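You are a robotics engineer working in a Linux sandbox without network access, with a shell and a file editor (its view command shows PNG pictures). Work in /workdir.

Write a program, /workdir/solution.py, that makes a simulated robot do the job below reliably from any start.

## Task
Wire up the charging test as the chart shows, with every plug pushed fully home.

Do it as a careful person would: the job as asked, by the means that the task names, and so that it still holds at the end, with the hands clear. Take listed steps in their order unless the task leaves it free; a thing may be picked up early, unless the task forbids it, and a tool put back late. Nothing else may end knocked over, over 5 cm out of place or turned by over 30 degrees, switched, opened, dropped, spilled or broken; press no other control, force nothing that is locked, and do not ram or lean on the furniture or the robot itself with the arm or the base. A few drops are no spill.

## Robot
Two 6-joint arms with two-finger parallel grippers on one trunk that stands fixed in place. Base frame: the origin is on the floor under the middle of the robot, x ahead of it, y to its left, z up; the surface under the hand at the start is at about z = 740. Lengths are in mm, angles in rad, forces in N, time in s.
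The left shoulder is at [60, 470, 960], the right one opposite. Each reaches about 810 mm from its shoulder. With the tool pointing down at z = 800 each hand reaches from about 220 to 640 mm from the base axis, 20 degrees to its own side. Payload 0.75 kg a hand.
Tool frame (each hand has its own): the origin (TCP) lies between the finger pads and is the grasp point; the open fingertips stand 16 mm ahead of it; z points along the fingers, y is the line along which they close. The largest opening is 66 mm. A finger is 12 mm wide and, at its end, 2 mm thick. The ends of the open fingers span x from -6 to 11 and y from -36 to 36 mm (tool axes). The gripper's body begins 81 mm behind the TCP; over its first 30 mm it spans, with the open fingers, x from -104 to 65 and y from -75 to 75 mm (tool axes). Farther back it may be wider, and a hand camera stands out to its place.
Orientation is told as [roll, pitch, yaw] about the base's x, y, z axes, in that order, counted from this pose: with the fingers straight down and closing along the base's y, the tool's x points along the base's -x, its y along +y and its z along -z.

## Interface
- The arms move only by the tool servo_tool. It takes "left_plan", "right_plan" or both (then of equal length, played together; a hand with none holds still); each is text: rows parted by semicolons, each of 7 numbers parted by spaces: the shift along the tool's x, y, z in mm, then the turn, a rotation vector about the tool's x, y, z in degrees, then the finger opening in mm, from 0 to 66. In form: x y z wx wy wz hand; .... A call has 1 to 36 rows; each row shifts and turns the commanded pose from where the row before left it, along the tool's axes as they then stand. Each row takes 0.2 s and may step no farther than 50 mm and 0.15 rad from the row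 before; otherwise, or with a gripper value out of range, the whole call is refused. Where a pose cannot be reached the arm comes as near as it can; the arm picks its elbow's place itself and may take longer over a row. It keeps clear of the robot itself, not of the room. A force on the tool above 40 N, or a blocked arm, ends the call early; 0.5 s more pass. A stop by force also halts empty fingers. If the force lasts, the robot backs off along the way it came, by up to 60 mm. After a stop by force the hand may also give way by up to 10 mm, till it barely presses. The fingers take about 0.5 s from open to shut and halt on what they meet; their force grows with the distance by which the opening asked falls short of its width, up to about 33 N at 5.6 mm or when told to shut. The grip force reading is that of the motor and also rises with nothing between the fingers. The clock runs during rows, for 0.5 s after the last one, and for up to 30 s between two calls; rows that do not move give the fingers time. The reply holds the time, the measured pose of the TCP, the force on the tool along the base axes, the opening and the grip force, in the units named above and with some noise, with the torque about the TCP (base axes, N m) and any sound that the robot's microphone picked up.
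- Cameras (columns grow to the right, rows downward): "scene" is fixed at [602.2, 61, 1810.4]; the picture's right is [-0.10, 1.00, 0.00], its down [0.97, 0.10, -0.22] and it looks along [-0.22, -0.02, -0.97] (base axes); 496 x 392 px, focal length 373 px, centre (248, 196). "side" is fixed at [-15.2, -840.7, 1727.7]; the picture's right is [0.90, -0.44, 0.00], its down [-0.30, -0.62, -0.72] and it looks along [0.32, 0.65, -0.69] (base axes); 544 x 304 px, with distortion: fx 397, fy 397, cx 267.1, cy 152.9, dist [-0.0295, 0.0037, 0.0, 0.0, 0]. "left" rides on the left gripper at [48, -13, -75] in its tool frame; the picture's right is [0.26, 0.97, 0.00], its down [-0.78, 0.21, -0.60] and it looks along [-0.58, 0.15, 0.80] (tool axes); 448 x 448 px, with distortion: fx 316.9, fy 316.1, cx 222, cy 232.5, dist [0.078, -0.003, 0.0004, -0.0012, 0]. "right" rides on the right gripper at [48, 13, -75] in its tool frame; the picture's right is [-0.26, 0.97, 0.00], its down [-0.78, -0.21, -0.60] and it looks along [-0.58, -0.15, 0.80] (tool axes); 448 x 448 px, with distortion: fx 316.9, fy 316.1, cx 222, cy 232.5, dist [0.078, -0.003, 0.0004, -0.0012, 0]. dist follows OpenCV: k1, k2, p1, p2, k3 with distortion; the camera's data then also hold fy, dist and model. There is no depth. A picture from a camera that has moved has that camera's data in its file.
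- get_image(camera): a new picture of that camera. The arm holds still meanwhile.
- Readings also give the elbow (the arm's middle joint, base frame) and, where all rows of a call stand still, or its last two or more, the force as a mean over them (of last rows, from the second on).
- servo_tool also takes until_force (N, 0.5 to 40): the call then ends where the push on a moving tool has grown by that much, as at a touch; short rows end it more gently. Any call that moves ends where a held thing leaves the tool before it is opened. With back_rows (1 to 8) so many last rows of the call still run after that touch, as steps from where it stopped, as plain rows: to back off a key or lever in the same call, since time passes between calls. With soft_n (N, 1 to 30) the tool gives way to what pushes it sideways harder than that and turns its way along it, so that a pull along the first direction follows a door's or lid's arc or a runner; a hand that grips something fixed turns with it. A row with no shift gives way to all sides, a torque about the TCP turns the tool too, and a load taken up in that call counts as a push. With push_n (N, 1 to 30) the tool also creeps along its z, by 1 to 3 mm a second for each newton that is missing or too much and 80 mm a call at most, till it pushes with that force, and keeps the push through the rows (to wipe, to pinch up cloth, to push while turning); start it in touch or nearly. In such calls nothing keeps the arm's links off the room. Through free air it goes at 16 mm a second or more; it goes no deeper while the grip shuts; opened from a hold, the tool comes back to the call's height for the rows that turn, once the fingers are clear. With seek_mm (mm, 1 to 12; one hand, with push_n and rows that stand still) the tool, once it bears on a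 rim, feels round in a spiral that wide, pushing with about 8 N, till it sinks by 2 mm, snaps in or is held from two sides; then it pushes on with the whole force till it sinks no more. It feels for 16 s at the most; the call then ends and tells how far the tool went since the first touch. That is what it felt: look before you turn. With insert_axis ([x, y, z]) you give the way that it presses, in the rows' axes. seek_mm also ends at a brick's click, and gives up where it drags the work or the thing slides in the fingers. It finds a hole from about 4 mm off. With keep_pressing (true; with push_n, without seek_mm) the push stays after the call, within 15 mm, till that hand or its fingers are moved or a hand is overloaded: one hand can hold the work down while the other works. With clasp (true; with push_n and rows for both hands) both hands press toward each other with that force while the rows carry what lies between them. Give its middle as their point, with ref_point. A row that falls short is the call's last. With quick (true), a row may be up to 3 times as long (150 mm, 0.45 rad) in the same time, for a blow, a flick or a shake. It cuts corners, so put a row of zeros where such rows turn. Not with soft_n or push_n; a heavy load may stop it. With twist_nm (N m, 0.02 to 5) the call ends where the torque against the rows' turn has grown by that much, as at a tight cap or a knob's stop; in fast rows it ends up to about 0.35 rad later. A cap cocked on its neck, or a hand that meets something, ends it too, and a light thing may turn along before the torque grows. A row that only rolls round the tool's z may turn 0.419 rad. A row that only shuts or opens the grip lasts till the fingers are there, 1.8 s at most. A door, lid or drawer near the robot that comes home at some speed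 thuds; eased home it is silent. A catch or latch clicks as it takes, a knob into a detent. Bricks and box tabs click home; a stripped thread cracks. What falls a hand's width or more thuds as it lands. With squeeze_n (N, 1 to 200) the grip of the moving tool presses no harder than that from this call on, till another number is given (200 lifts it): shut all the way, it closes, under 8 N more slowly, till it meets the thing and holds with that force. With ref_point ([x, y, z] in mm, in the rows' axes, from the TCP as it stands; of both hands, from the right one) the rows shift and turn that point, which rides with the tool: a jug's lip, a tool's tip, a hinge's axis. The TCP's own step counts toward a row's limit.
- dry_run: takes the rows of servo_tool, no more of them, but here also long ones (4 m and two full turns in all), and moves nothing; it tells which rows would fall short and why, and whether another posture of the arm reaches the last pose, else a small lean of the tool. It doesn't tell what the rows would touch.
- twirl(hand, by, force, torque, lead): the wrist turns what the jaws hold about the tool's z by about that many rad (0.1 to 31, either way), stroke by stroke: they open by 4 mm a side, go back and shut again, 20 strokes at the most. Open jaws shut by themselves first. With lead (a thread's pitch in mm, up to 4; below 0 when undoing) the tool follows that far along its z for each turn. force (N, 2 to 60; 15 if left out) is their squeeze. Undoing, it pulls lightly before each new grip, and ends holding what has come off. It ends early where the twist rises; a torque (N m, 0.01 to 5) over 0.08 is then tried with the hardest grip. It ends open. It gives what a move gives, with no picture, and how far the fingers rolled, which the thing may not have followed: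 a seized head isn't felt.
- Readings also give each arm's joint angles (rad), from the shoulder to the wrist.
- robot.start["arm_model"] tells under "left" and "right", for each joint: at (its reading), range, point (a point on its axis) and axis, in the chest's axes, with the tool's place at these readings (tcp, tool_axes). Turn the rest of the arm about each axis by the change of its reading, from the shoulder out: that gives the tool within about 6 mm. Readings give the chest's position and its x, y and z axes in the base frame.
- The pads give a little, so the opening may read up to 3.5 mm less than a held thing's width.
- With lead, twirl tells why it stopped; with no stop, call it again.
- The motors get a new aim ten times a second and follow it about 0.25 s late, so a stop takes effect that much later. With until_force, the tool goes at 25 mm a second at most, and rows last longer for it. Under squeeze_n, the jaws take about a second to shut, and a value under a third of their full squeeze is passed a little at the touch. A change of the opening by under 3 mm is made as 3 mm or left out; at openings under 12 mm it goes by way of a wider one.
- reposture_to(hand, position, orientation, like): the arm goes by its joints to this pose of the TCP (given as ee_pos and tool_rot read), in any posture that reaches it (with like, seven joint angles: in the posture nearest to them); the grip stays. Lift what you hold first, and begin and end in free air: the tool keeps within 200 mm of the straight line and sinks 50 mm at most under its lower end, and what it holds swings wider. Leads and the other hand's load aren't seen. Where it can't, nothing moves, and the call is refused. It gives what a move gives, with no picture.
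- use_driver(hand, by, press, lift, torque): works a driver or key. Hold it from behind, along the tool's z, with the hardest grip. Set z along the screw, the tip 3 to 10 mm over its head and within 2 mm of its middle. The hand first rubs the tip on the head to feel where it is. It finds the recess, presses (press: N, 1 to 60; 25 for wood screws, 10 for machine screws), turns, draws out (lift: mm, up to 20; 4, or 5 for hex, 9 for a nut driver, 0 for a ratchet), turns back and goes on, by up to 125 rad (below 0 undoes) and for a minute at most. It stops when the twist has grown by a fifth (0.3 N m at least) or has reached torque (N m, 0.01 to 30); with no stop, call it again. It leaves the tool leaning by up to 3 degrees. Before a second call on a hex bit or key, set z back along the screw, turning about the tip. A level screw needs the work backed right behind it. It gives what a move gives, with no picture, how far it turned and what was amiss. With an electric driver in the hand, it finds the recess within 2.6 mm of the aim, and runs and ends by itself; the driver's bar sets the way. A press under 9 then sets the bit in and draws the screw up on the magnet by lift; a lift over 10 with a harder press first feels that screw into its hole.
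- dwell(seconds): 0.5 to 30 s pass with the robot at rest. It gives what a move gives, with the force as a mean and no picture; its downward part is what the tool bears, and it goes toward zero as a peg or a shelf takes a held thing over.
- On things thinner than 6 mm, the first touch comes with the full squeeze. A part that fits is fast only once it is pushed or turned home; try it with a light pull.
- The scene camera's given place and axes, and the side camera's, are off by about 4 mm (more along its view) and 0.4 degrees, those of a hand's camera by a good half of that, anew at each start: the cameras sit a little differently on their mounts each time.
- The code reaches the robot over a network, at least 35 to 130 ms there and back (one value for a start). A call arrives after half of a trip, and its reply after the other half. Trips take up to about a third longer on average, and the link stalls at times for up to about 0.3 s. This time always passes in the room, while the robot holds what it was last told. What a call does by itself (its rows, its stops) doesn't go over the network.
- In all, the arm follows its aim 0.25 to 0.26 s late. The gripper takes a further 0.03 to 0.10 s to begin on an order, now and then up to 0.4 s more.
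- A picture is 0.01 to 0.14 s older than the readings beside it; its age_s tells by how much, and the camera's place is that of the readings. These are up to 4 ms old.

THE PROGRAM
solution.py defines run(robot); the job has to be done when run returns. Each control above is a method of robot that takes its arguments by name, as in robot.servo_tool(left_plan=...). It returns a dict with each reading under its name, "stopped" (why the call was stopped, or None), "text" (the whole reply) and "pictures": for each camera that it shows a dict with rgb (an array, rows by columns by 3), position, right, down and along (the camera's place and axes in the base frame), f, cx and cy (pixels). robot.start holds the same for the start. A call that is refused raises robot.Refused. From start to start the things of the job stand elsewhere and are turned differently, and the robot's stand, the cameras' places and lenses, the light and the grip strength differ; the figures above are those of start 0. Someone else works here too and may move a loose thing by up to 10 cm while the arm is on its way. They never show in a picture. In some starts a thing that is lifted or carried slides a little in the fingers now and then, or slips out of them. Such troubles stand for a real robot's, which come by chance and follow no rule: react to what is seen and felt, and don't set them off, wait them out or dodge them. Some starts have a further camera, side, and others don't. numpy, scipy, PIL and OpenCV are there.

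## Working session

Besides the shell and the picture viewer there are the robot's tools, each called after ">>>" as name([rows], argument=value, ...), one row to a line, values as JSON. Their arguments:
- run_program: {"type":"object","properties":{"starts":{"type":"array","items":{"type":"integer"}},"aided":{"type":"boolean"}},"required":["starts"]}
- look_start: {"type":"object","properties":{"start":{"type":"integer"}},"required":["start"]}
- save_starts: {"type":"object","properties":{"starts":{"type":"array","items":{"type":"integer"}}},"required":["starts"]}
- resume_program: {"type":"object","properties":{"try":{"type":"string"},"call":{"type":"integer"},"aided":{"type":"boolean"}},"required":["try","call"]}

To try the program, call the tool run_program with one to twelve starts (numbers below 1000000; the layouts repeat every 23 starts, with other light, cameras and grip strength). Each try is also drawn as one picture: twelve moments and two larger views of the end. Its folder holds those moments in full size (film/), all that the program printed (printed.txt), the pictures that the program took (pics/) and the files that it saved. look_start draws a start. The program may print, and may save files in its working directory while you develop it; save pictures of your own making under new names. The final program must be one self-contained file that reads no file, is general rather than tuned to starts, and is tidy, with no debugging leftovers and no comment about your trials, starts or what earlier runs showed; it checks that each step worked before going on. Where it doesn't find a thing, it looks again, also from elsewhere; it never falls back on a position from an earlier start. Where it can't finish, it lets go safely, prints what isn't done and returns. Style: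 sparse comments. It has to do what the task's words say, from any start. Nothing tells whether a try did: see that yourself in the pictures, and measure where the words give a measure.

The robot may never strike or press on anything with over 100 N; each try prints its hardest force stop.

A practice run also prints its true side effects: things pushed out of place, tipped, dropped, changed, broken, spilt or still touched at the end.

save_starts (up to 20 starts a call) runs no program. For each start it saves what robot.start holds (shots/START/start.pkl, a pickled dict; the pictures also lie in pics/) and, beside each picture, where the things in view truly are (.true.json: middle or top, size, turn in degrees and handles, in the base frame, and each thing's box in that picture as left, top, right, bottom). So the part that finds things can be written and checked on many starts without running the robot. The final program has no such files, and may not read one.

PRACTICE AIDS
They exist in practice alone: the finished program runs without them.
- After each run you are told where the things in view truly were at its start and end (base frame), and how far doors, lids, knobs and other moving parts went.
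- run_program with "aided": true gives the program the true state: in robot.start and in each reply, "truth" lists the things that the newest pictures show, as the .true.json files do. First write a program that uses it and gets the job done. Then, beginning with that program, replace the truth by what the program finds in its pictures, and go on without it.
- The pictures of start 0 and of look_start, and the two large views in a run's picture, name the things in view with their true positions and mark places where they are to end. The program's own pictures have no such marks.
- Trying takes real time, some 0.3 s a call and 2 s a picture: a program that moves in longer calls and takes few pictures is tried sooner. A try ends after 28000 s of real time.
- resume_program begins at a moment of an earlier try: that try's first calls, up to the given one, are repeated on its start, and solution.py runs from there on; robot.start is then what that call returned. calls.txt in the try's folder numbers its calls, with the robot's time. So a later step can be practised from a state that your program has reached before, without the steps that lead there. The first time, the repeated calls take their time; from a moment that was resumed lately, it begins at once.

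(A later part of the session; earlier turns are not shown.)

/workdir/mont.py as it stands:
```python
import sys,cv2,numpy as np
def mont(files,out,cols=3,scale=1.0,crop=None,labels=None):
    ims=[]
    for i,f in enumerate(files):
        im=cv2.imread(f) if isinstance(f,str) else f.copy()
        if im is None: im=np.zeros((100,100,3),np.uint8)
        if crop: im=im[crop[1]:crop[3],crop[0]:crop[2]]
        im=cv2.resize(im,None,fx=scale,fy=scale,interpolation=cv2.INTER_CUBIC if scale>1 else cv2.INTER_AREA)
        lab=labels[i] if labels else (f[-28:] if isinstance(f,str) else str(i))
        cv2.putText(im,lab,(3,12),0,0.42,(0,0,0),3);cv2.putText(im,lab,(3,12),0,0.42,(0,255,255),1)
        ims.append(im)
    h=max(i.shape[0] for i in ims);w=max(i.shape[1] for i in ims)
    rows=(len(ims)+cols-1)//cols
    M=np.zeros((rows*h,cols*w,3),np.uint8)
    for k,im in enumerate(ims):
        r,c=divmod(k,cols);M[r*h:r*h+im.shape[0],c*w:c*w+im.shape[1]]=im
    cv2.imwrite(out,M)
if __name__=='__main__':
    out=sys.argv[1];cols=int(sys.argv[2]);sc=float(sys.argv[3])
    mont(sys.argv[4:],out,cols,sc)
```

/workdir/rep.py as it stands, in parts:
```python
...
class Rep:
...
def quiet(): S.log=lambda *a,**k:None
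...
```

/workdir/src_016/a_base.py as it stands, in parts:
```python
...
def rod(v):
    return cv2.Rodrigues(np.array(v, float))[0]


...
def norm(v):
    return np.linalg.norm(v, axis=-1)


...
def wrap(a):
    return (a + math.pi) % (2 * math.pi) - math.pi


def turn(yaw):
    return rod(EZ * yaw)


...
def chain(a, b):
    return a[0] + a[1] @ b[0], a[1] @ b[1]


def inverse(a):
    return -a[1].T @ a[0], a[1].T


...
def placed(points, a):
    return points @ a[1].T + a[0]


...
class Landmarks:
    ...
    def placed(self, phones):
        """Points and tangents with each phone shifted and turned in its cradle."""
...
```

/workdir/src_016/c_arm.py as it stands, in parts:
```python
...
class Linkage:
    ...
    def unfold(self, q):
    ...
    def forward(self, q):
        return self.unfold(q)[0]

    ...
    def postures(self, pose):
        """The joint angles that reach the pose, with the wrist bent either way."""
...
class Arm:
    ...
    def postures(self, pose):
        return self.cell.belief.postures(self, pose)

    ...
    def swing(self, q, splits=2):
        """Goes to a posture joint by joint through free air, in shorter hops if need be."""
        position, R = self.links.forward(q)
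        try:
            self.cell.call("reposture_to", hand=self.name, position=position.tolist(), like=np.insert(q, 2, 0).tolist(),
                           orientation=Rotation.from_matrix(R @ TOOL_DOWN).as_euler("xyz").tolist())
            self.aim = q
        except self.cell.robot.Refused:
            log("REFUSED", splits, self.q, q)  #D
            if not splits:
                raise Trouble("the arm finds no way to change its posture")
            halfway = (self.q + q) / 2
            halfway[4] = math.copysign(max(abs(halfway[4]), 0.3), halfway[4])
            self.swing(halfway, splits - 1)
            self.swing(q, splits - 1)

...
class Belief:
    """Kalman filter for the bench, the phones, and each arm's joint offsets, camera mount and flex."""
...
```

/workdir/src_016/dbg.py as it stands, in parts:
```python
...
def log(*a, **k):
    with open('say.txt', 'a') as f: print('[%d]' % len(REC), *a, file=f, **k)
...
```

```bash
cd /workdir && ls runs/ | tr '\n' ' '; ls runs/017_start3 | grep -v '^s_' ; cat runs/017_start3/printed.txt | head; python3 - <<'E'
import pickle,json,glob
s=pickle.load(open('runs/017_start3/log.pkl','rb'))[0]
print(s['arm_model']['left']['range'])
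f=glob.glob('shots/3/*scene*.true.json')+glob.glob('shots/3/pics/*scene*.true.json');print(f)
t=json.load(open(f[0]));t=t if isinstance(t,list) else t.get('things',t)
for x in t:
    if 'plug' in x['name']: print(x)
E
```

```text
003_start0 004_start0 004_start2 004_start7 005_start0 006_start0 007_start0 008_start0 009_start0 010_start0 011_start0 012_start0 013_start0 013_start10 013_start16 013_start19 013_start3 013_start5 014_start0 015_start0 015_start2 015_start7 016_start0 016_start7 017_start1 017_start10 017_start13 017_start3 017_start9 calls.txt
film
film.png
log.pkl
pics
printed.txt
say.txt
solution.py
Not done: HUB 2 to RED phone
[[-3.05433, 3.05433], [-1.81514, 1.22173], [0.0, 0.0], [0.03491, 3.10669], [-3.05433, 3.05433], [-1.8326, 2.19911], [-3.05433, 3.05433]]
['shots/3/pics/000_scene.true.json']
{'name': 'wide plug', 'centre': [347.0, 255.0, 744.0], 'size': [17.0, 9.0, 39.0], 'yaw': -111.0, 'tilt': 90, 'foot_top_z': [740.0, 749.0], 'box': [214, 326, 239, 346]}
{'name': 'narrow plug', 'centre': [311.0, 157.0, 744.0], 'size': [13.0, 8.0, 34.0], 'yaw': -111.0, 'tilt': 90, 'foot_top_z': [740.0, 748.0], 'box': [269, 299, 290, 313]}
{'name': 'wide plug', 'centre': [375.0, 76.0, 744.0], 'size': [17.0, 9.0, 39.0], 'yaw': -61.0, 'tilt': 90, 'foot_top_z': [740.0, 749.0], 'box': [252, 265, 280, 274]}
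{'name': 'narrow plug', 'centre': [442.0, -11.0, 744.0], 'size': [13.0, 8.0, 34.0], 'yaw': -58.0, 'tilt': 90, 'foot_top_z': [740.0, 748.0], 'box': [243, 236, 265, 243]}
{'name': 'wide plug', 'centre': [433.0, 34.0, 744.0], 'size': [17.0, 9.0, 39.0], 'yaw': -97.0, 'tilt': 90, 'foot_top_z': [740.0, 749.0], 'box': [234, 246, 258, 258]}
{'name': 'narrow plug', 'centre': [411.0, -70.0, 744.0], 'size': [13.0, 8.0, 34.0], 'yaw': -93.0, 'tilt': 90, 'foot_top_z': [740.0, 748.0], 'box': [270, 227, 291, 235]}
{'name': 'wide plug', 'centre': [407.0, -294.0, 744.0], 'size': [17.0, 9.0, 39.0], 'yaw': -95.0, 'tilt': 90, 'foot_top_z': [740.0, 749.0], 'box': [310, 188, 330, 196]}
{'name': 'narrow plug', 'centre': [399.0, -398.0, 744.0], 'size': [13.0, 8.0, 34.0], 'yaw': -95.0, 'tilt': 90, 'foot_top_z': [740.0, 748.0], 'box': [329, 176, 346, 182]}
{'name': 'round plug', 'centre': [364.0, -137.0, 745.0], 'size': [11.0, 11.0, 40.0], 'yaw': -102.0, 'tilt': 90, 'foot_top_z': [740.0, 751.0], 'box': [305, 217, 325, 227]}
{'name': 'round plug', 'centre': [342.0, -239.0, 745.0], 'size': [11.0, 11.0, 40.0], 'yaw': -102.0, 'tilt': 90, 'foot_top_z': [740.0, 751.0], 'box': [331, 202, 350, 210]}
```

```bash
cd /workdir && cat pv.py zoom.py | head -40; ls runs/017_start10/s_* | xargs -n1 basename | tr '\n' ' '; python3 - <<'E'
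import cv2,numpy as np
ims=[cv2.imread('runs/'+f) for f in ['017_start3/s_0279_above.jpg','017_start9/s_0332_above.jpg','017_start10/s_0322_above.jpg','017_start10/s_0346_above.jpg']]
cv2.imwrite('v/m.jpg',np.vstack([np.hstack([i[150:750,150:750] for i in ims[:2]]),np.hstack([i[150:750,150:750] for i in ims[2:]])]))
E
```

```text
from tools import *
import sys
def files(run,s,a,b,kinds=None):
    f=sorted(glob.glob(f'/workdir/runs/{run}*_start{s}/s_*.jpg'))
    return [x for x in f if a<=int(x.split('s_')[-1][:4])<=b and (not kinds or any(k in x for k in kinds))]
def tile(f,w=400,h=330):
    im=cv2.imread(f)
    if 'survey' not in f: im=im[120:880,:]
    k=min(w/im.shape[1],h/im.shape[0]);return cv2.resize(im,None,fx=k,fy=k,interpolation=cv2.INTER_AREA)
def view(fs,cols=4,w=400,h=330): mont([tile(f,w,h) for f in fs],'v/a.jpg',cols,labels=[f.split('_start')[-1] for f in fs])
if __name__=='__main__':
    a=sys.argv[1:];fs=[]
    for spec in a:
        p=spec.split(':');fs+=files(p[0],p[1],int(p[2]),int(p[3]),p[4].split(',') if len(p)>4 else ['above','_at','hand','after'])
    view(fs,*((2,780,290) if 'survey' in fs[0] else (5,310,270) if len(fs)>12 else ()))
import sys,glob,cv2,numpy as np
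from rep import sheet
ims=[]
for spec in sys.argv[1:]:
    run,s,*ii=spec.split(':')
    for i in ii:
        f=glob.glob(f'runs/{run}*_start{s}/s_{int(i):04d}_*')[0];im=cv2.imread(f)
        m=(im[...,0]>150)&(im[...,2]>150)&(im[...,1]<90);c=np.argwhere(m).mean(0)[::-1] if m.any() else (448,448)
        im=cv2.getRectSubPix(im,(220,220),tuple(map(float,c)));im=(255*(im/255.)**0.55).astype(np.uint8)
        im=cv2.resize(im,None,fx=1.4,fy=1.4,interpolation=cv2.INTER_CUBIC);cv2.putText(im,s+' '+f.split('s_')[-1][:-4],(3,16),0,.55,(0,255,255),1);ims.append(im)
sheet(ims,5)
s_0037_survey.jpg s_0041_above.jpg s_0046_at.jpg s_0048_hand.jpg s_0051_hand.jpg s_0053_hand.jpg s_0062_hand.jpg s_0071_after.jpg s_0094_survey.jpg s_0097_above.jpg s_0102_at.jpg s_0104_hand.jpg s_0107_hand.jpg s_0109_hand.jpg s_0117_after.jpg s_0125_survey.jpg s_0127_above.jpg s_0132_at.jpg s_0134_hand.jpg s_0137_hand.jpg s_0139_hand.jpg s_0147_after.jpg s_0168_survey.jpg s_0171_above.jpg s_0177_at.jpg s_0179_hand.jpg s_0182_hand.jpg s_0184_hand.jpg s_0193_hand.jpg s_0201_hand.jpg s_0210_hand.jpg s_0221_after.jpg s_0226_at.jpg s_0247_survey.jpg s_0249_above.jpg s_0255_at.jpg s_0257_hand.jpg s_0260_hand.jpg s_0262_hand.jpg s_0270_after.jpg s_0278_survey.jpg s_0280_above.jpg s_0285_at.jpg s_0287_hand.jpg s_0303_survey.jpg s_0320_survey.jpg s_0322_above.jpg s_0343_survey.jpg s_0346_above.jpg s_0367_survey.jpg s_0371_above.jpg s_0378_at.jpg s_0380_hand.jpg s_0383_hand.jpg s_0385_hand.jpg s_0393_after.jpg s_0401_survey.jpg s_0418_survey.jpg s_0439_survey.jpg 
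```

View /workdir/v/m.jpg

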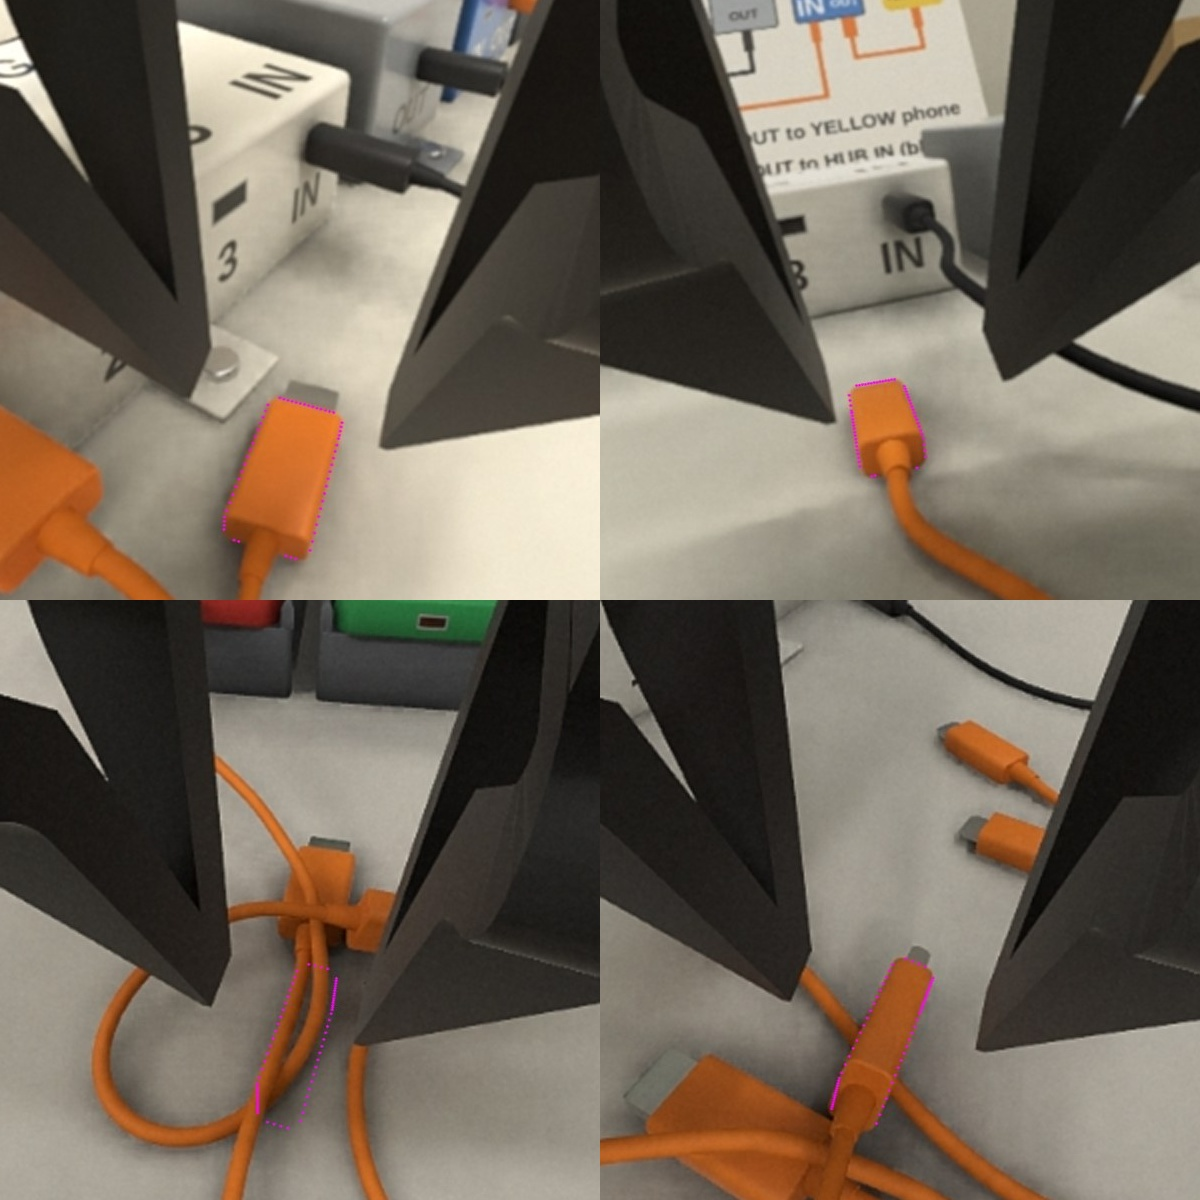

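```bash
cd /workdir && cat > q9.py <<'E'
from rep import *
import sys
quiet()
run,a,b=sys.argv[1].split(':');R=Rep(run)
for i in range(int(a),int(b)+1):
    r=R.L[i]
    if r['pictures']: continue
    h=([k[:-5] for k in r['args'] if k.endswith('_plan')] or [r['args']['hand']])[0]
    aim,q,lead=r['aim'][h];j=i-1
    q0=R.L[j]['aim'][h][1]
    f=lambda v:' '.join('%4.0f'%x for x in v*1000)
    print(i,h[0],'dq',f(q-q0),'| aim-q',f(aim-q),'| lo',f(lead[0]),'| hi',f(lead[1]))
E
python3 q9.py 017_start1:26:50; python3 q9.py 017_start13:204:212
```

```text
27 l dq  583  933 -1227  270  537  607 | aim-q    4  -16   -7    4   -2    9 | lo   -6  -16  -19   -4   -1   -9 | hi    3    8   -4    5    7    8
29 l dq -140  159 -329 -246   68 -672 | aim-q   -4  -19   -3   -1   -5   -8 | lo   -6  -26  -10   -5   -5   -8 | hi    4   -6    2    4    1    9
31 l dq  -50 -549  905 -295 -281 -1071 | aim-q   -4  -24   -3   -4    6   -3 | lo   -4  -33   -5   -2   -5   -8 | hi    5  -15    6    6    1    9
33 l dq  -79 -304  376  -17  -89  -47 | aim-q   -1  -17   -4   -4    6   -4 | lo   -4  -26  -10   -3    2   -5 | hi    5  -10   -1    5    7   11
35 l dq -309 -223  242  287 -222 1195 | aim-q   -1  -15   -0    2   -2    7 | lo   -2  -20  -12   -3    5   -4 | hi    6   -6   -3    5    8   12
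36 r dq  563  525  201 -1247 -846 2107 | aim-q    4   -3   -5   -3    5    5 | lo   -6  -28  -24   -4    1   -6 | hi    6    1    3   -0   12    5
38 r dq  -49   68  -50  -68  -31   41 | aim-q   -6   -7   -8  -17   -1   14 | lo   -7  -30  -28   -3    3   -6 | hi    4   -2   -2    0   14    5
39 r dq    6   -2   16  -12   -0   14 | aim-q    1  -36   12  -13   -3    6 | lo   -6  -33  -14  -13    0   -2 | hi    5   -5    8   -7   12   11
40 r dq  -28   31  -16  -44  -22   22 | aim-q   -5   -5   -8   -8    1    6 | lo   -7  -34  -14  -13   -1   -2 | hi    4   -6    9   -7   11    9
41 r dq   -0    1    9    9   11  -10 | aim-q    6   -6    7   -9    2    4 | lo   -6  -34  -12  -10   -0   -3 | hi    4   -5   10   -4   11    8
42 r dq    2  -10   -5   -4  -13    6 | aim-q    5  -25  -10  -11    2   10 | lo   -6  -34  -12  -10   -2   -0 | hi    5   -6    9   -6    8    9
43 r dq  263  242 -1365 1204 1058 -2994 | aim-q    2   -9  -11   -1   -3   -6 | lo   -6  -30  -11  -11   -0    0 | hi    5   -4    9   -6    8    9
45 r dq -239   -8   48  -35  167  275 | aim-q   -3  -26   14   -3  -13    6 | lo   -7  -33  -11   -8   -6   -4 | hi    3   -8    9   -2    0    7
47 r dq -181 -319  570  -49 -274 -151 | aim-q   -5  -41   13   -3   -9   -7 | lo   -4  -35    3   -5  -13   -4 | hi    5  -15   19   -0   -9    6
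49 r dq -114 -404  586  308 -184  875 | aim-q   -6  -25   -1    6   -1    8 | lo   -5  -39   -0   -3  -10   -7 | hi    5  -18   15    1   -7    5
204 r dq  857  777 -725 2286 -2267 -159 | aim-q -849 -782  723 -2300 2271  173 | lo    5   -5  -18  -12    5   10 | hi    8   13   -1  -10    9   25
205 r dq    7  171    3  -69  127  158 | aim-q    4   -8  -11  -12    8    9 | lo    5   -5  -18  -12    5   10 | hi    8   13   -1  -10    9   25
207 r dq  -30   42  -29  -16   23    1 | aim-q   -5   -2  -25   -6    2   -3 | lo    4  -15  -16  -12    5    2 | hi    7   -1   -0  -10    9   14
208 r dq   -4    2  -16    1   -9   -1 | aim-q   -7  -19  -13   -4    5   -4 | lo   -3  -16  -19  -10    3   -0 | hi    2   -1   -2   -8    6   13
209 r dq   -3   -1    9    1    8   -1 | aim-q   -7  -19   -3   -3    0   -5 | lo   -5  -17  -17   -9    4   -2 | hi    2   -2   -1   -6    7   12
210 r dq   -9   23  -12  -12   13    1 | aim-q  -15   -2  -19   -4    4   -5 | lo   -5  -18  -17   -9    2   -3 | hi    1   -2   -1   -5    5   12
211 r dq   -1    0   -2    2    1   -3 | aim-q  -18   -2  -18   -2   -1   -3 | lo   -9  -18  -18   -7    2   -4 | hi   -0   -2   -2   -4    5   11
212 r dq    0    2   -4   -1   -3   10 | aim-q  -21   -5  -14   -1    1    2 | lo  -13  -18  -18   -7    1   -3 | hi   -1   -2   -2   -3    4   12
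```

```bash
cd /workdir && cat > q10.py <<'E'
from rep import *
import sys,glob
quiet()
rows=[]
for f in sorted(glob.glob('runs/01[67]*')):
    L=log(f.split('/')[1]);off={}
    for i in range(1,len(L)-1):
        r=L[i]
        if r['pictures']: continue
        h=([k[:-5] for k in r['args'] if k.endswith('_plan')] or [r['args']['hand']])[0]
        aim,q,lead=r['aim'][h]
        if r['tool']=='reposture_to':
            t=np.array(r['args']['like'])[[0,1,3,4,5,6]];off[h]=(t-q,i)
            if len(rows)%40==0 and i<60: print(r['text'][:600].replace('\n',' | ')) if 0 else None
        elif r['stopped']: off.pop(h,None)
        elif h in off and i>1:
            q0=L[i-1]['aim'][h][1]
            if i-off[h][1]==1: rows.append(np.r_[off[h][0],aim-q,q-q0])
A=np.array(rows)*1000
for j in range(6):
    ok=np.abs(A[:,12+j])>8
    X=np.c_[A[ok,j],np.sign(A[ok,12+j]),np.ones(ok.sum())];c=np.linalg.lstsq(X,A[ok,6+j],rcond=None)[0]
    print(j,ok.sum(),'target-meas sd %.1f'%A[:,j].std(),'coef',c,'res %.1f'%(A[ok,6+j]-X@c).std())
E
python3 q10.py; python3 q9.py 017_start13:183:205
```

```text
0 28 target-meas sd 4.7 coef [ 0.59 -0.66  0.03] res 2.4
1 89 target-meas sd 7.6 coef [  0.17  11.06 -14.93] res 8.7
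2 78 target-meas sd 8.8 coef [ 0.26  2.81 -7.03] res 6.4
3 93 target-meas sd 6.6 coef [-0.51  2.12 -4.95] res 9.3
4 98 target-meas sd 5.3 coef [-0.09  1.31 -1.41] res 6.0
5 96 target-meas sd 8.5 coef [-0.37  1.17  5.24] res 10.9
183 l dq    1  -96  -38   62 -106 -103 | aim-q    3  -31  -21    1   -4   -8 | lo  -10  -32  -22   -3   -5  -11 | hi    5   -7  -10    2    1   -2
184 l dq -157   -3 -250 -2552 2743 1622 | aim-q  160  -28  229 2552 -2747 -1630 | lo  -10  -32  -22   -4   -4   -9 | hi    5   -7   -9    1    2    0
185 l dq   -9   -4  -29   -4   14    7 | aim-q   -6  -36  -14   -1   -1    1 | lo  -10  -32  -22   -4   -4   -9 | hi    5   -7   -9    1    2    0
187 l dq  349 -295  466  117 -193  330 | aim-q    1  -26    0    4   -4   -0 | lo   -8  -34  -18   -3   -5   -8 | hi    5   -8   -8    1    1    0
189 l dq -525  -21   59 -168  -23 -486 | aim-q    4   -7  -17   -3    5   -1 | lo  -11  -28  -14   -1   -4   -9 | hi    2   -4   -2    3    1   -0
191 l dq -129 -533  642  128 -123  355 | aim-q   -2  -12   -4    3    2    8 | lo   -1  -29  -16   -2   -4   -3 | hi    9   -5   -4    3    3    4
193 l dq -337 -101  -15  -35 -213  202 | aim-q   -0  -14  -14   -4   -4   11 | lo   -2  -17  -16   -2    0   -1 | hi    8    3   -4    3    5    7
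194 r dq  912 1236 -1658 -156  756 -700 | aim-q    3   14  -26    9   13    1 | lo    6   -5  -16  -10    7    7 | hi   10   15   -0   -5   10   20
196 r dq  -96 -483  847    1 -380  -37 | aim-q   -4  -16    3    3    4   -9 | lo    2   -6  -23    3    8    3 | hi    5   14   -5    5   12   17
198 r dq -412 -596  779  222 -167  589 | aim-q    4   -2   -3    0   10   19 | lo   -2  -13  -19    3    5   -6 | hi    2    9    0    5   10   11
200 r dq -105  296 -342 -211   31 -573 | aim-q   -1   11  -15   -9   10    0 | lo    2   -5  -21    0    8   -2 | hi    5   15   -2    2   12   16
202 r dq -154 -223  231  227 -349 -748 | aim-q    8   -5   -2  -14    4   14 | lo   -0   -7  -17   -6    7   -1 | hi    3   12    1   -3   11   17
204 r dq  857  777 -725 2286 -2267 -159 | aim-q -849 -782  723 -2300 2271  173 | lo    5   -5  -18  -12    5   10 | hi    8   13   -1  -10    9   25
205 r dq    7  171    3  -69  127  158 | aim-q    4   -8  -11  -12    8    9 | lo    5   -5  -18  -12    5   10 | hi    8   13   -1  -10    9   25
```

```bash
cd /workdir && cat > q11.py <<'E'
from rep import *
import sys,glob,pickle
quiet()
D={}
for f in sorted(glob.glob('runs/01[5-9]*')+glob.glob('runs/02*')):
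    R=Rep(f.split('/')[1]);L=R.L
    for i in range(2,len(L)-1):
        r=L[i]
        if r['pictures']: continue
        h=([k[:-5] for k in r['args'] if k.endswith('_plan')] or [r['args']['hand']])[0]
        aim,q,lead=r['aim'][h];arm=R.cell.arms[h];q0=L[i-1]['aim'][h][1]
        if r['tool']=='reposture_to':
            aim=np.array(r['args']['like'])[[0,1,3,4,5,6]];aims=np.array([q0,aim])
        else:
            rows=np.array([x.split() for x in r['args'][h+'_plan'].split(';')],float)
            p,Rm=arm.links.forward(aim);aims=[aim]
            for row in rows[::-1]:
                Rm=Rm@S.rod(np.radians(row[3:6])).T;p=p-Rm@row[:3]
                aims.append(min([aims[-1]+S.wrap(o-aims[-1]) for o in arm.links.postures((p,Rm))],key=lambda o:S.norm(o-aims[-1])))
            aims=np.array(aims[::-1])
        pose,pts,axes=arm.links.unfold(q)
        com=np.array([(pts[1]+pts[2])/2,(pts[2]+pts[4])/2,pts[4]+pose[1][:,2]*80])
        G=np.array([[np.cross(axes[j],com[k]-pts[j])[2]*(k>=[0,0,1,2,2,2][j]) for k in range(3)] for j in range(6)])/1000
        D.setdefault((f[5:],h),[]).append(dict(i=i,tool=r['tool'],aims=aims,q=q,q0=q0,lead=lead,G=G,stop=bool(r['stopped']),F=np.array(r[h+'_contact_force']),w=r['width'][h],pinch=S.placed(S.PINCH,S.chain(S.inverse((r['x'][:3],S.turn(r['x'][3]))),arm.links.forward(q+r['x'][S.Belief.OFFSET[h]])))))
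pickle.dump(D,open('moves.pkl','wb'))
E
python3 q11.py; cat > q12.py <<'E'
import pickle,numpy as np
np.set_printoptions(precision=1,suppress=True,linewidth=200)
D=pickle.load(open('moves.pkl','rb'))
def prep(m):
    d=np.diff(m['aims'],axis=0);way=np.zeros(6);sp=np.zeros(6)
    for row in d:
        mv=np.abs(row)>0.0003;way=np.where(mv,np.sign(row),way)
        if mv.any(): sp=np.abs(row)
    m['way'],m['sp'],m['y'],m['dq']=way,sp*1000,(m['aims'][-1]-m['q'])*1000,(m['q']-m['q0'])*1000
    m['free']=not m['stop'] and (m['pinch'][0]<-26 or m['pinch'][2]>60) and m['pinch'][2]>8 and m['tool']=='servo_tool'
for v in D.values():
    for m in v: prep(m)
if __name__=='__main__':
  for j in range(6):
    print('joint',j);E={}
    for key,v in D.items():
        ms=[m for m in v if m['free'] and m['way'][j]*m['dq'][j]>1.5]
        y=np.array([m['y'][j] for m in ms]);s=np.array([m['way'][j] for m in ms]);G=np.array([m['G'][j] for m in ms]);sp=np.array([m['sp'][j] for m in ms])
        g=G@[1,1,1.5];slow=sp<25
        X=np.c_[s,s*np.abs(g),g,np.ones(len(s))]
        if slow.sum()<15: continue
        c=np.linalg.lstsq(X[slow],y[slow],rcond=1e-3)[0];e=y-X@c
        old=y-np.array([m['lead'][int(m['way'][j]>0),j]*1000 for m in ms])
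        if j<3 or key[1]=='left':print('  ',key[0][4:],key[1][0],slow.sum(),c,'slow %.1f old %.1f'%(e[slow].std(),np.sqrt((old[slow]**2).mean())),'fast %.1f bias %.1f'%(e[~slow].std(),(e*s)[~slow].mean()))
E
python3 q12.py | awk 'NR%1==0' | head -90
```

```text
joint 0
   start0 l 115 [ 3.5  0.   0.  -1.3] slow 2.7 old 3.5 fast 3.9 bias -1.1
   start0 r 97 [4.  0.  0.  0.1] slow 3.2 old 3.7 fast 3.8 bias -1.9
   start2 l 67 [5.3 0.  0.  0.7] slow 3.2 old 3.3 fast 5.2 bias -3.7
   start2 r 86 [ 4.6  0.   0.  -1.7] slow 6.4 old 6.8 fast 4.5 bias -0.5
   start7 l 97 [ 4.8  0.   0.  -0.7] slow 6.4 old 6.6 fast 3.7 bias -1.9
   start7 r 131 [ 5.   0.   0.  -0.2] slow 2.7 old 2.7 fast 3.2 bias -0.8
   start0 l 72 [ 3.7  0.   0.  -0.2] slow 2.6 old 2.8 fast 3.4 bias 0.2
   start0 r 44 [3.  0.  0.  0.4] slow 2.1 old 4.0 fast 5.5 bias -0.9
   start7 l 59 [ 3.9  0.   0.  -0.3] slow 2.6 old 3.7 fast 2.8 bias -0.4
   start7 r 80 [5.3 0.  0.  0.1] slow 2.1 old 2.7 fast 2.5 bias -0.5
   start1 l 64 [ 4.1  0.   0.  -0. ] slow 3.0 old 3.6 fast 3.5 bias -1.3
   start1 r 65 [4.1 0.  0.  0. ] slow 2.7 old 3.5 fast 3.2 bias -1.2
   start10 l 32 [ 2.5  0.   0.  -7.2] slow 5.7 old 2.7 fast 5.2 bias -0.5
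   start10 r 54 [6.3 0.  0.  1.6] slow 6.1 old 6.9 fast 6.0 bias -3.3
   start13 l 30 [5.3 0.  0.  0.4] slow 2.3 old 3.2 fast 4.1 bias -0.7
   start13 r 146 [ 4.2  0.   0.  -0.4] slow 3.2 old 3.8 fast 3.8 bias -1.3
   start3 l 66 [ 3.1  0.   0.  -0. ] slow 2.7 old 3.3 fast 4.1 bias -1.4
   start3 r 74 [ 5.3  0.   0.  -1. ] slow 4.2 old 4.1 fast 4.9 bias -2.7
   start9 l 55 [ 4.3  0.   0.  -0.8] slow 3.1 old 3.3 fast 4.3 bias -2.5
   start9 r 74 [ 5.6  0.   0.  -0.1] slow 3.0 old 3.3 fast 3.5 bias -0.5
joint 1
   start0 l 25 [ 8.1  3.9 19.1  0.9] slow 4.0 old 8.1 fast 5.0 bias -0.5
   start0 r 64 [ 2.4  8.7 21.3  2.7] slow 3.4 old 7.0 fast 4.5 bias 0.3
   start2 l 26 [ 8.6  4.  24.2  7.3] slow 2.5 old 5.7 fast 4.9 bias 0.0
   start2 r 17 [ 11.4  -2.5  -2.4 -19.2] slow 5.2 old 5.2 fast 9.7 bias -5.2
   start7 l 35 [ 0.2 10.2 19.   1.8] slow 2.4 old 7.5 fast 4.8 bias 1.3
   start7 r 49 [ 1.9  9.3 20.1  3.1] slow 2.9 old 6.9 fast 4.5 bias 0.9
   start0 l 24 [-8.  16.7 21.7  4.4] slow 3.3 old 6.9 fast 5.4 bias 2.0
   start0 r 25 [-3.1 14.2 19.6  1.5] slow 2.3 old 5.3 fast 6.0 bias 0.7
   start7 l 16 [ 3.1  9.5 23.6  5.6] slow 1.3 old 3.7 fast 6.2 bias -0.5
   start7 r 40 [ 2.1  9.7 17.8 -0.3] slow 3.2 old 5.2 fast 4.3 bias 0.4
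   start1 l 29 [ 3.5  8.6 17.6  0.5] slow 3.5 old 6.1 fast 6.7 bias -1.3
   start1 r 27 [ -1.   14.3  11.2 -10.6] slow 4.6 old 6.7 fast 5.6 bias -1.4
   start10 l 19 [ 3.8  7.2 12.7 -4.1] slow 2.3 old 4.5 fast 3.4 bias 1.2
   start10 r 30 [-21.2  26.8  -7.3 -20.1] slow 7.7 old 7.0 fast 8.8 bias 3.1
   start13 l 30 [ 8.6 12.4 18.   9. ] slow 19.4 old 16.2 fast 18.3 bias -6.7
   start13 r 71 [ -7.7  23.9   0.3 -10.7] slow 12.8 old 10.1 fast 12.2 bias -3.1
   start3 l 37 [-0.3 11.9 18.   1.9] slow 4.3 old 7.6 fast 6.1 bias 1.3
   start3 r 42 [ 0.2 11.2 13.  -4.6] slow 5.5 old 8.2 fast 6.8 bias -0.5
   start9 l 34 [ 4.1  8.8 19.6  1.6] slow 3.6 old 4.1 fast 6.9 bias -2.1
   start9 r 37 [ 2.8  8.9 10.3 -6.6] slow 7.5 old 7.5 fast 6.1 bias -1.3
joint 2
   start0 l 30 [ 9.4 -4.   7.7 -2.1] slow 6.9 old 6.6 fast 8.0 bias 1.6
   start0 r 82 [10.4 -4.5 -3.9 -9.4] slow 6.3 old 7.9 fast 12.6 bias -0.2
   start2 l 29 [ 9.2 -6.1 -3.2 -9.5] slow 4.6 old 4.4 fast 8.4 bias 1.9
   start2 r 36 [ 9.1  3.   0.9 -6.9] slow 5.0 old 6.0 fast 8.2 bias -3.3
   start7 l 46 [ 5.4  3.  19.3  2.2] slow 4.5 old 6.0 fast 8.5 bias 0.4
   start7 r 66 [ 1.7 13.3  0.4 -8.9] slow 4.4 old 5.1 fast 7.5 bias 0.7
   start0 l 40 [-1.7 19.2 27.4  4.6] slow 6.3 old 7.4 fast 6.5 bias -0.4
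   start0 r 37 [ 7.5 -0.8  7.8 -4. ] slow 3.7 old 5.3 fast 7.6 bias 0.9
   start7 l 28 [ 9.9 -7.4  7.1 -4.4] slow 2.2 old 4.6 fast 11.6 bias 1.0
   start7 r 52 [12.9 -8.9 20.5  1.1] slow 4.4 old 5.8 fast 6.1 bias 2.0
   start1 l 46 [ 7.3  2.3 27.2  5.2] slow 6.0 old 7.7 fast 12.9 bias -1.6
   start1 r 30 [ 1.7  6.  29.1  5.5] slow 6.2 old 6.5 fast 12.0 bias 5.7
   start10 l 27 [ 11.   -8.1 -23.2 -25. ] slow 2.4 old 5.2 fast 8.0 bias 4.7
   start10 r 24 [ 9.4 -1.5 12.7 -1.6] slow 4.0 old 3.9 fast 6.7 bias 2.2
   start13 l 46 [ 19.1 -22.5 -15.2 -18.1] slow 7.6 old 8.7 fast 8.6 bias 1.3
   start13 r 115 [ 5.7  3.  13.5 -2.7] slow 4.8 old 5.4 fast 5.0 bias 0.9
   start3 l 38 [ 14.6 -12.3  20.8   2.2] slow 6.9 old 7.5 fast 8.6 bias 0.2
   start3 r 48 [-1.3 19.6 30.3  6.6] slow 4.7 old 5.8 fast 11.4 bias 1.0
   start9 l 45 [ 2.  11.5 13.2 -3.8] slow 4.7 old 6.5 fast 10.6 bias -0.8
   start9 r 65 [ 6.3 -1.1 27.5  5.4] slow 4.9 old 6.3 fast 7.1 bias 2.0
joint 3
   start0 l 89 [ 1.9 -6.9 87.5  0.9] slow 2.4 old 4.6 fast 4.7 bias 0.4
   start2 l 56 [ 3.8 10.5 66.9 -0.9] slow 6.0 old 6.7 fast 5.1 bias -2.8
   start7 l 73 [  5.7 -82.2  29.1  -1.6] slow 4.3 old 4.9 fast 6.9 bias 0.9
   start0 l 61 [  0.8 -19.3  79.7   0.4] slow 4.6 old 6.4 fast 8.1 bias 2.9
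   start7 l 48 [ -1.   66.3 108.7   2.5] slow 4.6 old 6.0 fast 5.1 bias 2.5
   start1 l 71 [  0.1 -28.5 135.7   2.4] slow 5.4 old 7.4 fast 10.9 bias 3.6
   start10 l 52 [  3.7 -39.    7.5  -2. ] slow 4.5 old 5.1 fast 5.3 bias 2.6
   start13 l 65 [ -0.2 263.9 614.7  -1.5] slow 16.3 old 10.3 fast 17.8 bias -7.6
   start3 l 70 [ 1.3 35.5 51.3  0.1] slow 3.0 old 3.9 fast 5.7 bias 0.8
   start9 l 79 [  1.   28.  126.8   2.3] slow 3.6 old 4.9 fast 8.0 bias 4.0
joint 4
   start0 l 70 [  0.2 -48.1  79.4   0.3] slow 5.1 old 7.1 fast 5.6 bias 3.7
   start2 l 45 [ 0.7 12.9 52.6  0.9] slow 3.9 old 4.4 fast 4.5 bias 2.2
   start7 l 61 [ 0.2 46.5 33.3 -0.6] slow 3.5 old 4.7 fast 6.1 bias 1.1
   start0 l 44 [ 1.  35.7 34.4  1.5] slow 4.5 old 4.7 fast 5.9 bias 0.7
   start7 l 49 [ 0.5 19.4 36.9 -0.7] slow 2.7 old 4.5 fast 7.3 bias 1.3
   start1 l 42 [ 1.7  5.  51.3  0. ] slow 3.6 old 5.6 fast 6.7 bias -0.7
   start10 l 32 [  2.9 -12.8  31.    1.9] slow 3.7 old 3.6 fast 4.2 bias 0.2
   start13 l 34 [  0.9  23.6 -31.3   4.2] slow 10.5 old 6.1 fast 7.4 bias 2.4
   start3 l 45 [ 0.6 30.5 35.7  0.3] slow 5.0 old 6.4 fast 6.2 bias 1.1
   start9 l 54 [  3.9 -59.3  16.6  -0.9] slow 5.1 old 5.5 fast 5.9 bias 0.9
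joint 5
   start0 l 37 [ 5.7  0.  -0.  -1.2] slow 5.7 old 7.2 fast 4.7 bias 0.1
   start2 l 31 [ 5.3  0.   0.  -0.1] slow 3.9 old 4.8 fast 6.3 bias 0.6
   start7 l 43 [ 4.6  0.  -0.   1. ] slow 3.8 old 5.4 fast 7.1 bias 2.4
   start0 l 36 [ 5.   0.   0.  -1.6] slow 6.9 old 9.0 fast 7.1 bias 1.3
```

```bash
cd /workdir && python3 - <<'E'
from q12 import *
from tools import log
L=log('017_start13');print(L[204]['text'][:300]);print(L[81]['text'][:500]);print(L[204].keys())
P={0:(4.5,0,0),1:(3,9,17),2:(4,8,22)}
for key in [k for k in D if k[0][:3] in('016','017')]:
    seg=[];name='start';out=[]
    def flush():
        if len(seg)>=6:
            e=np.array(seg);out.append('%s n%d %s'%(name,len(seg),np.nanmedian(e,0).round(0)))
    for m in D[key]:
        if m['tool']!='servo_tool' or m['stop']:
            flush();seg=[];name=('stop' if m['stop'] else 'rep')+str(m['i'])+(str(m['y'][:3].round(0)) if not m['stop'] else '');continue
        if m['free']:
            g=m['G']@[1,1,1.5];e=[m['y'][j]-m['way'][j]*(P[j][0]+P[j][1]*abs(g[j]))-P[j][2]*g[j] if m['way'][j]*m['dq'][j]>1.5 else np.nan for j in range(3)]
            seg.append(e)
    flush();print(key,' | '.join(out).replace('. ',' ').replace('.]',']').replace('  ',' '))
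E
```

```text
clock: 295.5
left_ee_pos: [295.2, 394.7, 963.3]
left_tool_rot: [-0.051, -0.037, -0.009]
left_contact_force: [0.8, -0.4, -1.3]
left_wrist_torque: [0.02, 0.04, -0.06]
left_width: 65.8
left_gripper_force: 0.1
left_joint angles: [0.279, -0.346, 0.0, 2.257, 0.042, 1.183, 0.253]
left_elbow: [16.2, 483.0, 
clock: 114.1
left_ee_pos: [297.9, 392.2, 959.0]
left_tool_rot: [-0.043, -0.023, -0.018]
left_contact_force: [0.2, 0.0, 0.2]
left_wrist_torque: [0.0, 0.1, -0.02]
left_width: 66.0
left_gripper_force: 0.0
left_joint angles: [0.286, -0.319, 0.0, 2.248, 0.04, 1.18, 0.253]
left_elbow: [23.9, 480.9, 1263.9]
right_ee_pos: [402.4, -84.9, 792.1]
right_tool_rot: [-0.018, -0.562, 0.042]
right_contact_force: [1.1, 3.6, 0.0]
right_wrist_torque: [-0.1, -0.02, 0.02]
right_width: 9.8
right_gripper_force: 32.7
ri
dict_keys(['stopped', 'text', 'clock', 'left_ee_pos', 'left_tool_rot', 'left_contact_force', 'left_wrist_torque', 'left_width', 'left_gripper_force', 'left_joint angles', 'left_elbow', 'right_ee_pos', 'right_tool_rot', 'right_contact_force', 'right_wrist_torque', 'right_width', 'right_gripper_force', 'right_joint angles', 'right_elbow', 'chest position', 'chest axes', 'stops so far', 'pictures', 'tool', 'args', 'x', 'aim', 'mount', 'width', 'doubt', 'seated'])
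('016_start0', 'left') rep36[ 5 -10 -15] n8 [ 1 -2 2] | rep60[ 6 -9 -17] n6 [-2 2 2] | rep95[ -3 -9 -18] n55 [ 0 -2 1] | rep389[ -6 -14 -2] n37 [ 0 -3 -1]
('016_start0', 'right') rep18[-4 -5 -1] n22 [ 0 -0 3] | rep165[ 4 -4 -23] n8 [ 1 -2 3] | rep189[ 5 -34 -17] n9 [ 2 -1 3] | stop216 n7 [12 11 18] | rep246[ 3 -3 1] n9 [ 2 -3 1] | rep278[ 4 -21 -2] n10 [ 2 -0 3] | rep305[ 5 -8 -21] n18 [-1 1 4] | rep417[ 2 -17 -5] n8 [ 1 -2 1] | rep467[ -4 -13 -4] n6 [ 5 -4 7]
('016_start7', 'left') rep8[-2 -5 1] n22 [ 1 -2 2] | rep107[ 5 -8 -3] n9 [ 0 -1 4] | rep133[ -5 -28 -13] n21 [ 0 -3 5] | rep247[ 4 -7 -1] n11 [-1 -0 1] | rep285[ 5 -20  1] n7 [-2 -1 2] | rep310[ 5 -9 -21] n50 [-2 -0 2]
('016_start7', 'right') rep18[ -4 -17  5] n6 [-1 -3 5] | rep67[ -4 -10 -18] n9 [ 1 -0 -4] | rep91[ 6 -11 -15] n57 [ 1 -2 3] | rep388[ -4 -7 -23] n25 [ 0 -2 4] | rep501[ 6 -10 -16] n10 [ 1 -2 1] | rep553[ 6 -7 -20] n7 [ 1 -1 2] | rep592[ 4 -7 -17] n10 [ 1 -1 -0]
('017_start1', 'left') rep8[-1 -3 -1] n22 [1 0 1] | rep93[ 5 -7 -19] n8 [ 0 -2 -1] | rep122[ -4 -12 -2] n39 [-1 -0 3] | rep266[-8 -5 1] n6 [ 2 -1 1] | rep287[ 5 -21  1] n9 [ 2 -2 3] | rep312[ 5 -14 -10] n28 [ 2 -1 4]
('017_start1', 'right') rep18[-3 -6 0] n101 [-0 -2 4]
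('017_start10', 'left') rep8[ -1 -21  1] n57 [-10  3 -4] | rep369[ 4 -7 -18] n10 [ 0 -0 3] | rep395[ -4 -37 -14] n11 [-1 1 3]
('017_start10', 'right') rep18[-4 -3 3] n7 [ 1 1 -1] | rep39[ 6 -4 -17] n8 [ 2 -1 0] | rep73[ 8 -7 -24] n38 [1 0 1] | stop218 n42 [ 6 15 8]
('017_start13', 'left') rep34[ -4 -18  2] n10 [-3 -0 5] | rep112[ 7 -6 -13] n14 [ 2 60 -17] | rep158[ 8 -4 -14] n9 [ 1 -0 1] | rep184[ -4 -9 -19] n26 [0 0 4] | rep448[ 7 -5 0] n9 [-1 -1 -4] | rep485[-7 -6 4] n9 [ 2 -2 -1] | rep510[ -6 -22 -13] n42 [-2 -1 4]
('017_start13', 'right') rep44[-5 -4 2] n13 [-1 1 1] | stop89 n12 [ 4 15 3] | rep214[ -6 -30 -21] n6 [ 1 -0 2] | rep237[ -6 -12 -0] n10 [-4 1 -2] | rep262[ 5 -4 -19] n11 [ 2 -2 1] | rep289[ 7 -2 1] n8 [-2 -3 1] | rep314[ 7 -8 -16] n15 [ 1 -1 2] | rep362[ 7 -4 -14] n13 [-2 -0 -0] | rep393[ -1 -12 -13] n6 [0 1 2] | rep421[ 6 -5 -23] n6 [2 1 1] | rep446[ -5 -13 -4] n6 [ 1 -1 5] | rep528[ 6 -5 -5] n8 [-1 -1 1] | rep547[ -4 -12 -11] n6 [-0 2 -0] | rep570[ 5 -6 -20] n15 [ 1 -2 4] | rep613[ 3 -9 -16] n10 [ 1 -0 -1] | rep641[ 8 -7 -18] n6 [-1 2 -1] | rep666[ 4 -8 -13] n13 [ 1 -1 -1] | rep701[ 4 -5 -18] n12 [ 1 55 -4] | rep729[ -4 -7 -18] n6 [-0 1 2] | rep752[ -5 -26 -13] n11 [ 2 -1 2] | rep786[ 6 -14 -7] n6 [ 0 -1 3] | rep807[ 7 -5 -14] n12 [-1 -1 1] | rep841[ 5 -13 -13] n6 [-0 -0 2] | rep866[ 5 -23 -14] n12 [-1 -0 2]
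('017_start3', 'left') rep36[ 2 -7 -20] n10 [ 2 -0 5] | rep62[ -4 -26 -18] n37 [ 1 -0 4] | stop323 n6 [-1 8 9] | rep341[ 4 -30 -18] n60 [ 1 -1 2]
('017_start3', 'right') rep18[-5 -8 4] n7 [-1 0 1] | rep70[ 5 -33 -4] n9 [-3 1 2] | rep87[ -6 -10 -23] n6 [-1 2 3] | rep134[ 5 -5 -19] n9 [ 0 -1 3] | rep160[ -4 -7 -25] n16 [ 1 -1 3] | rep206[10 -2 0] n9 [4 1 3] | rep232[ -7 -6 -24] n97 [-2 1 4]
('017_start9', 'left') rep8[-3 -4 -2] n14 [ 1 -2 6] | rep139[ 4 -7 -20] n24 [-3 -3 4] | rep386[ 6 -5 -20] n11 [ 1 -1 1] | rep417[ 4 -39 -10] n9 [2 3 1] | rep472[ 7 -5 -14] n10 [0 0 1] | rep502[ 4 -15 -19] n49 [0 0 1]
('017_start9', 'right') rep37[ 5 -4 -16] n8 [1 2 1] | rep73[ 6 -7 -14] n7 [-1 -4 4] | rep108[ 6 -11 -18] n13 [ 1 -1 0] | rep162[ -6 -33 -5] n8 [-1 -3 4] | rep234[ 6 -11 -18] n6 [-0 -2 2] | rep255[ 5 -4 -1] n10 [-5 -3 3] | rep282[ 6 -14 -8] n25 [ 0 -0 4] | rep354[ 4 -7 -18] n8 [ 2 -1 1] | rep370[ -4 -14 -7] n26 [-2 -0 0]
```

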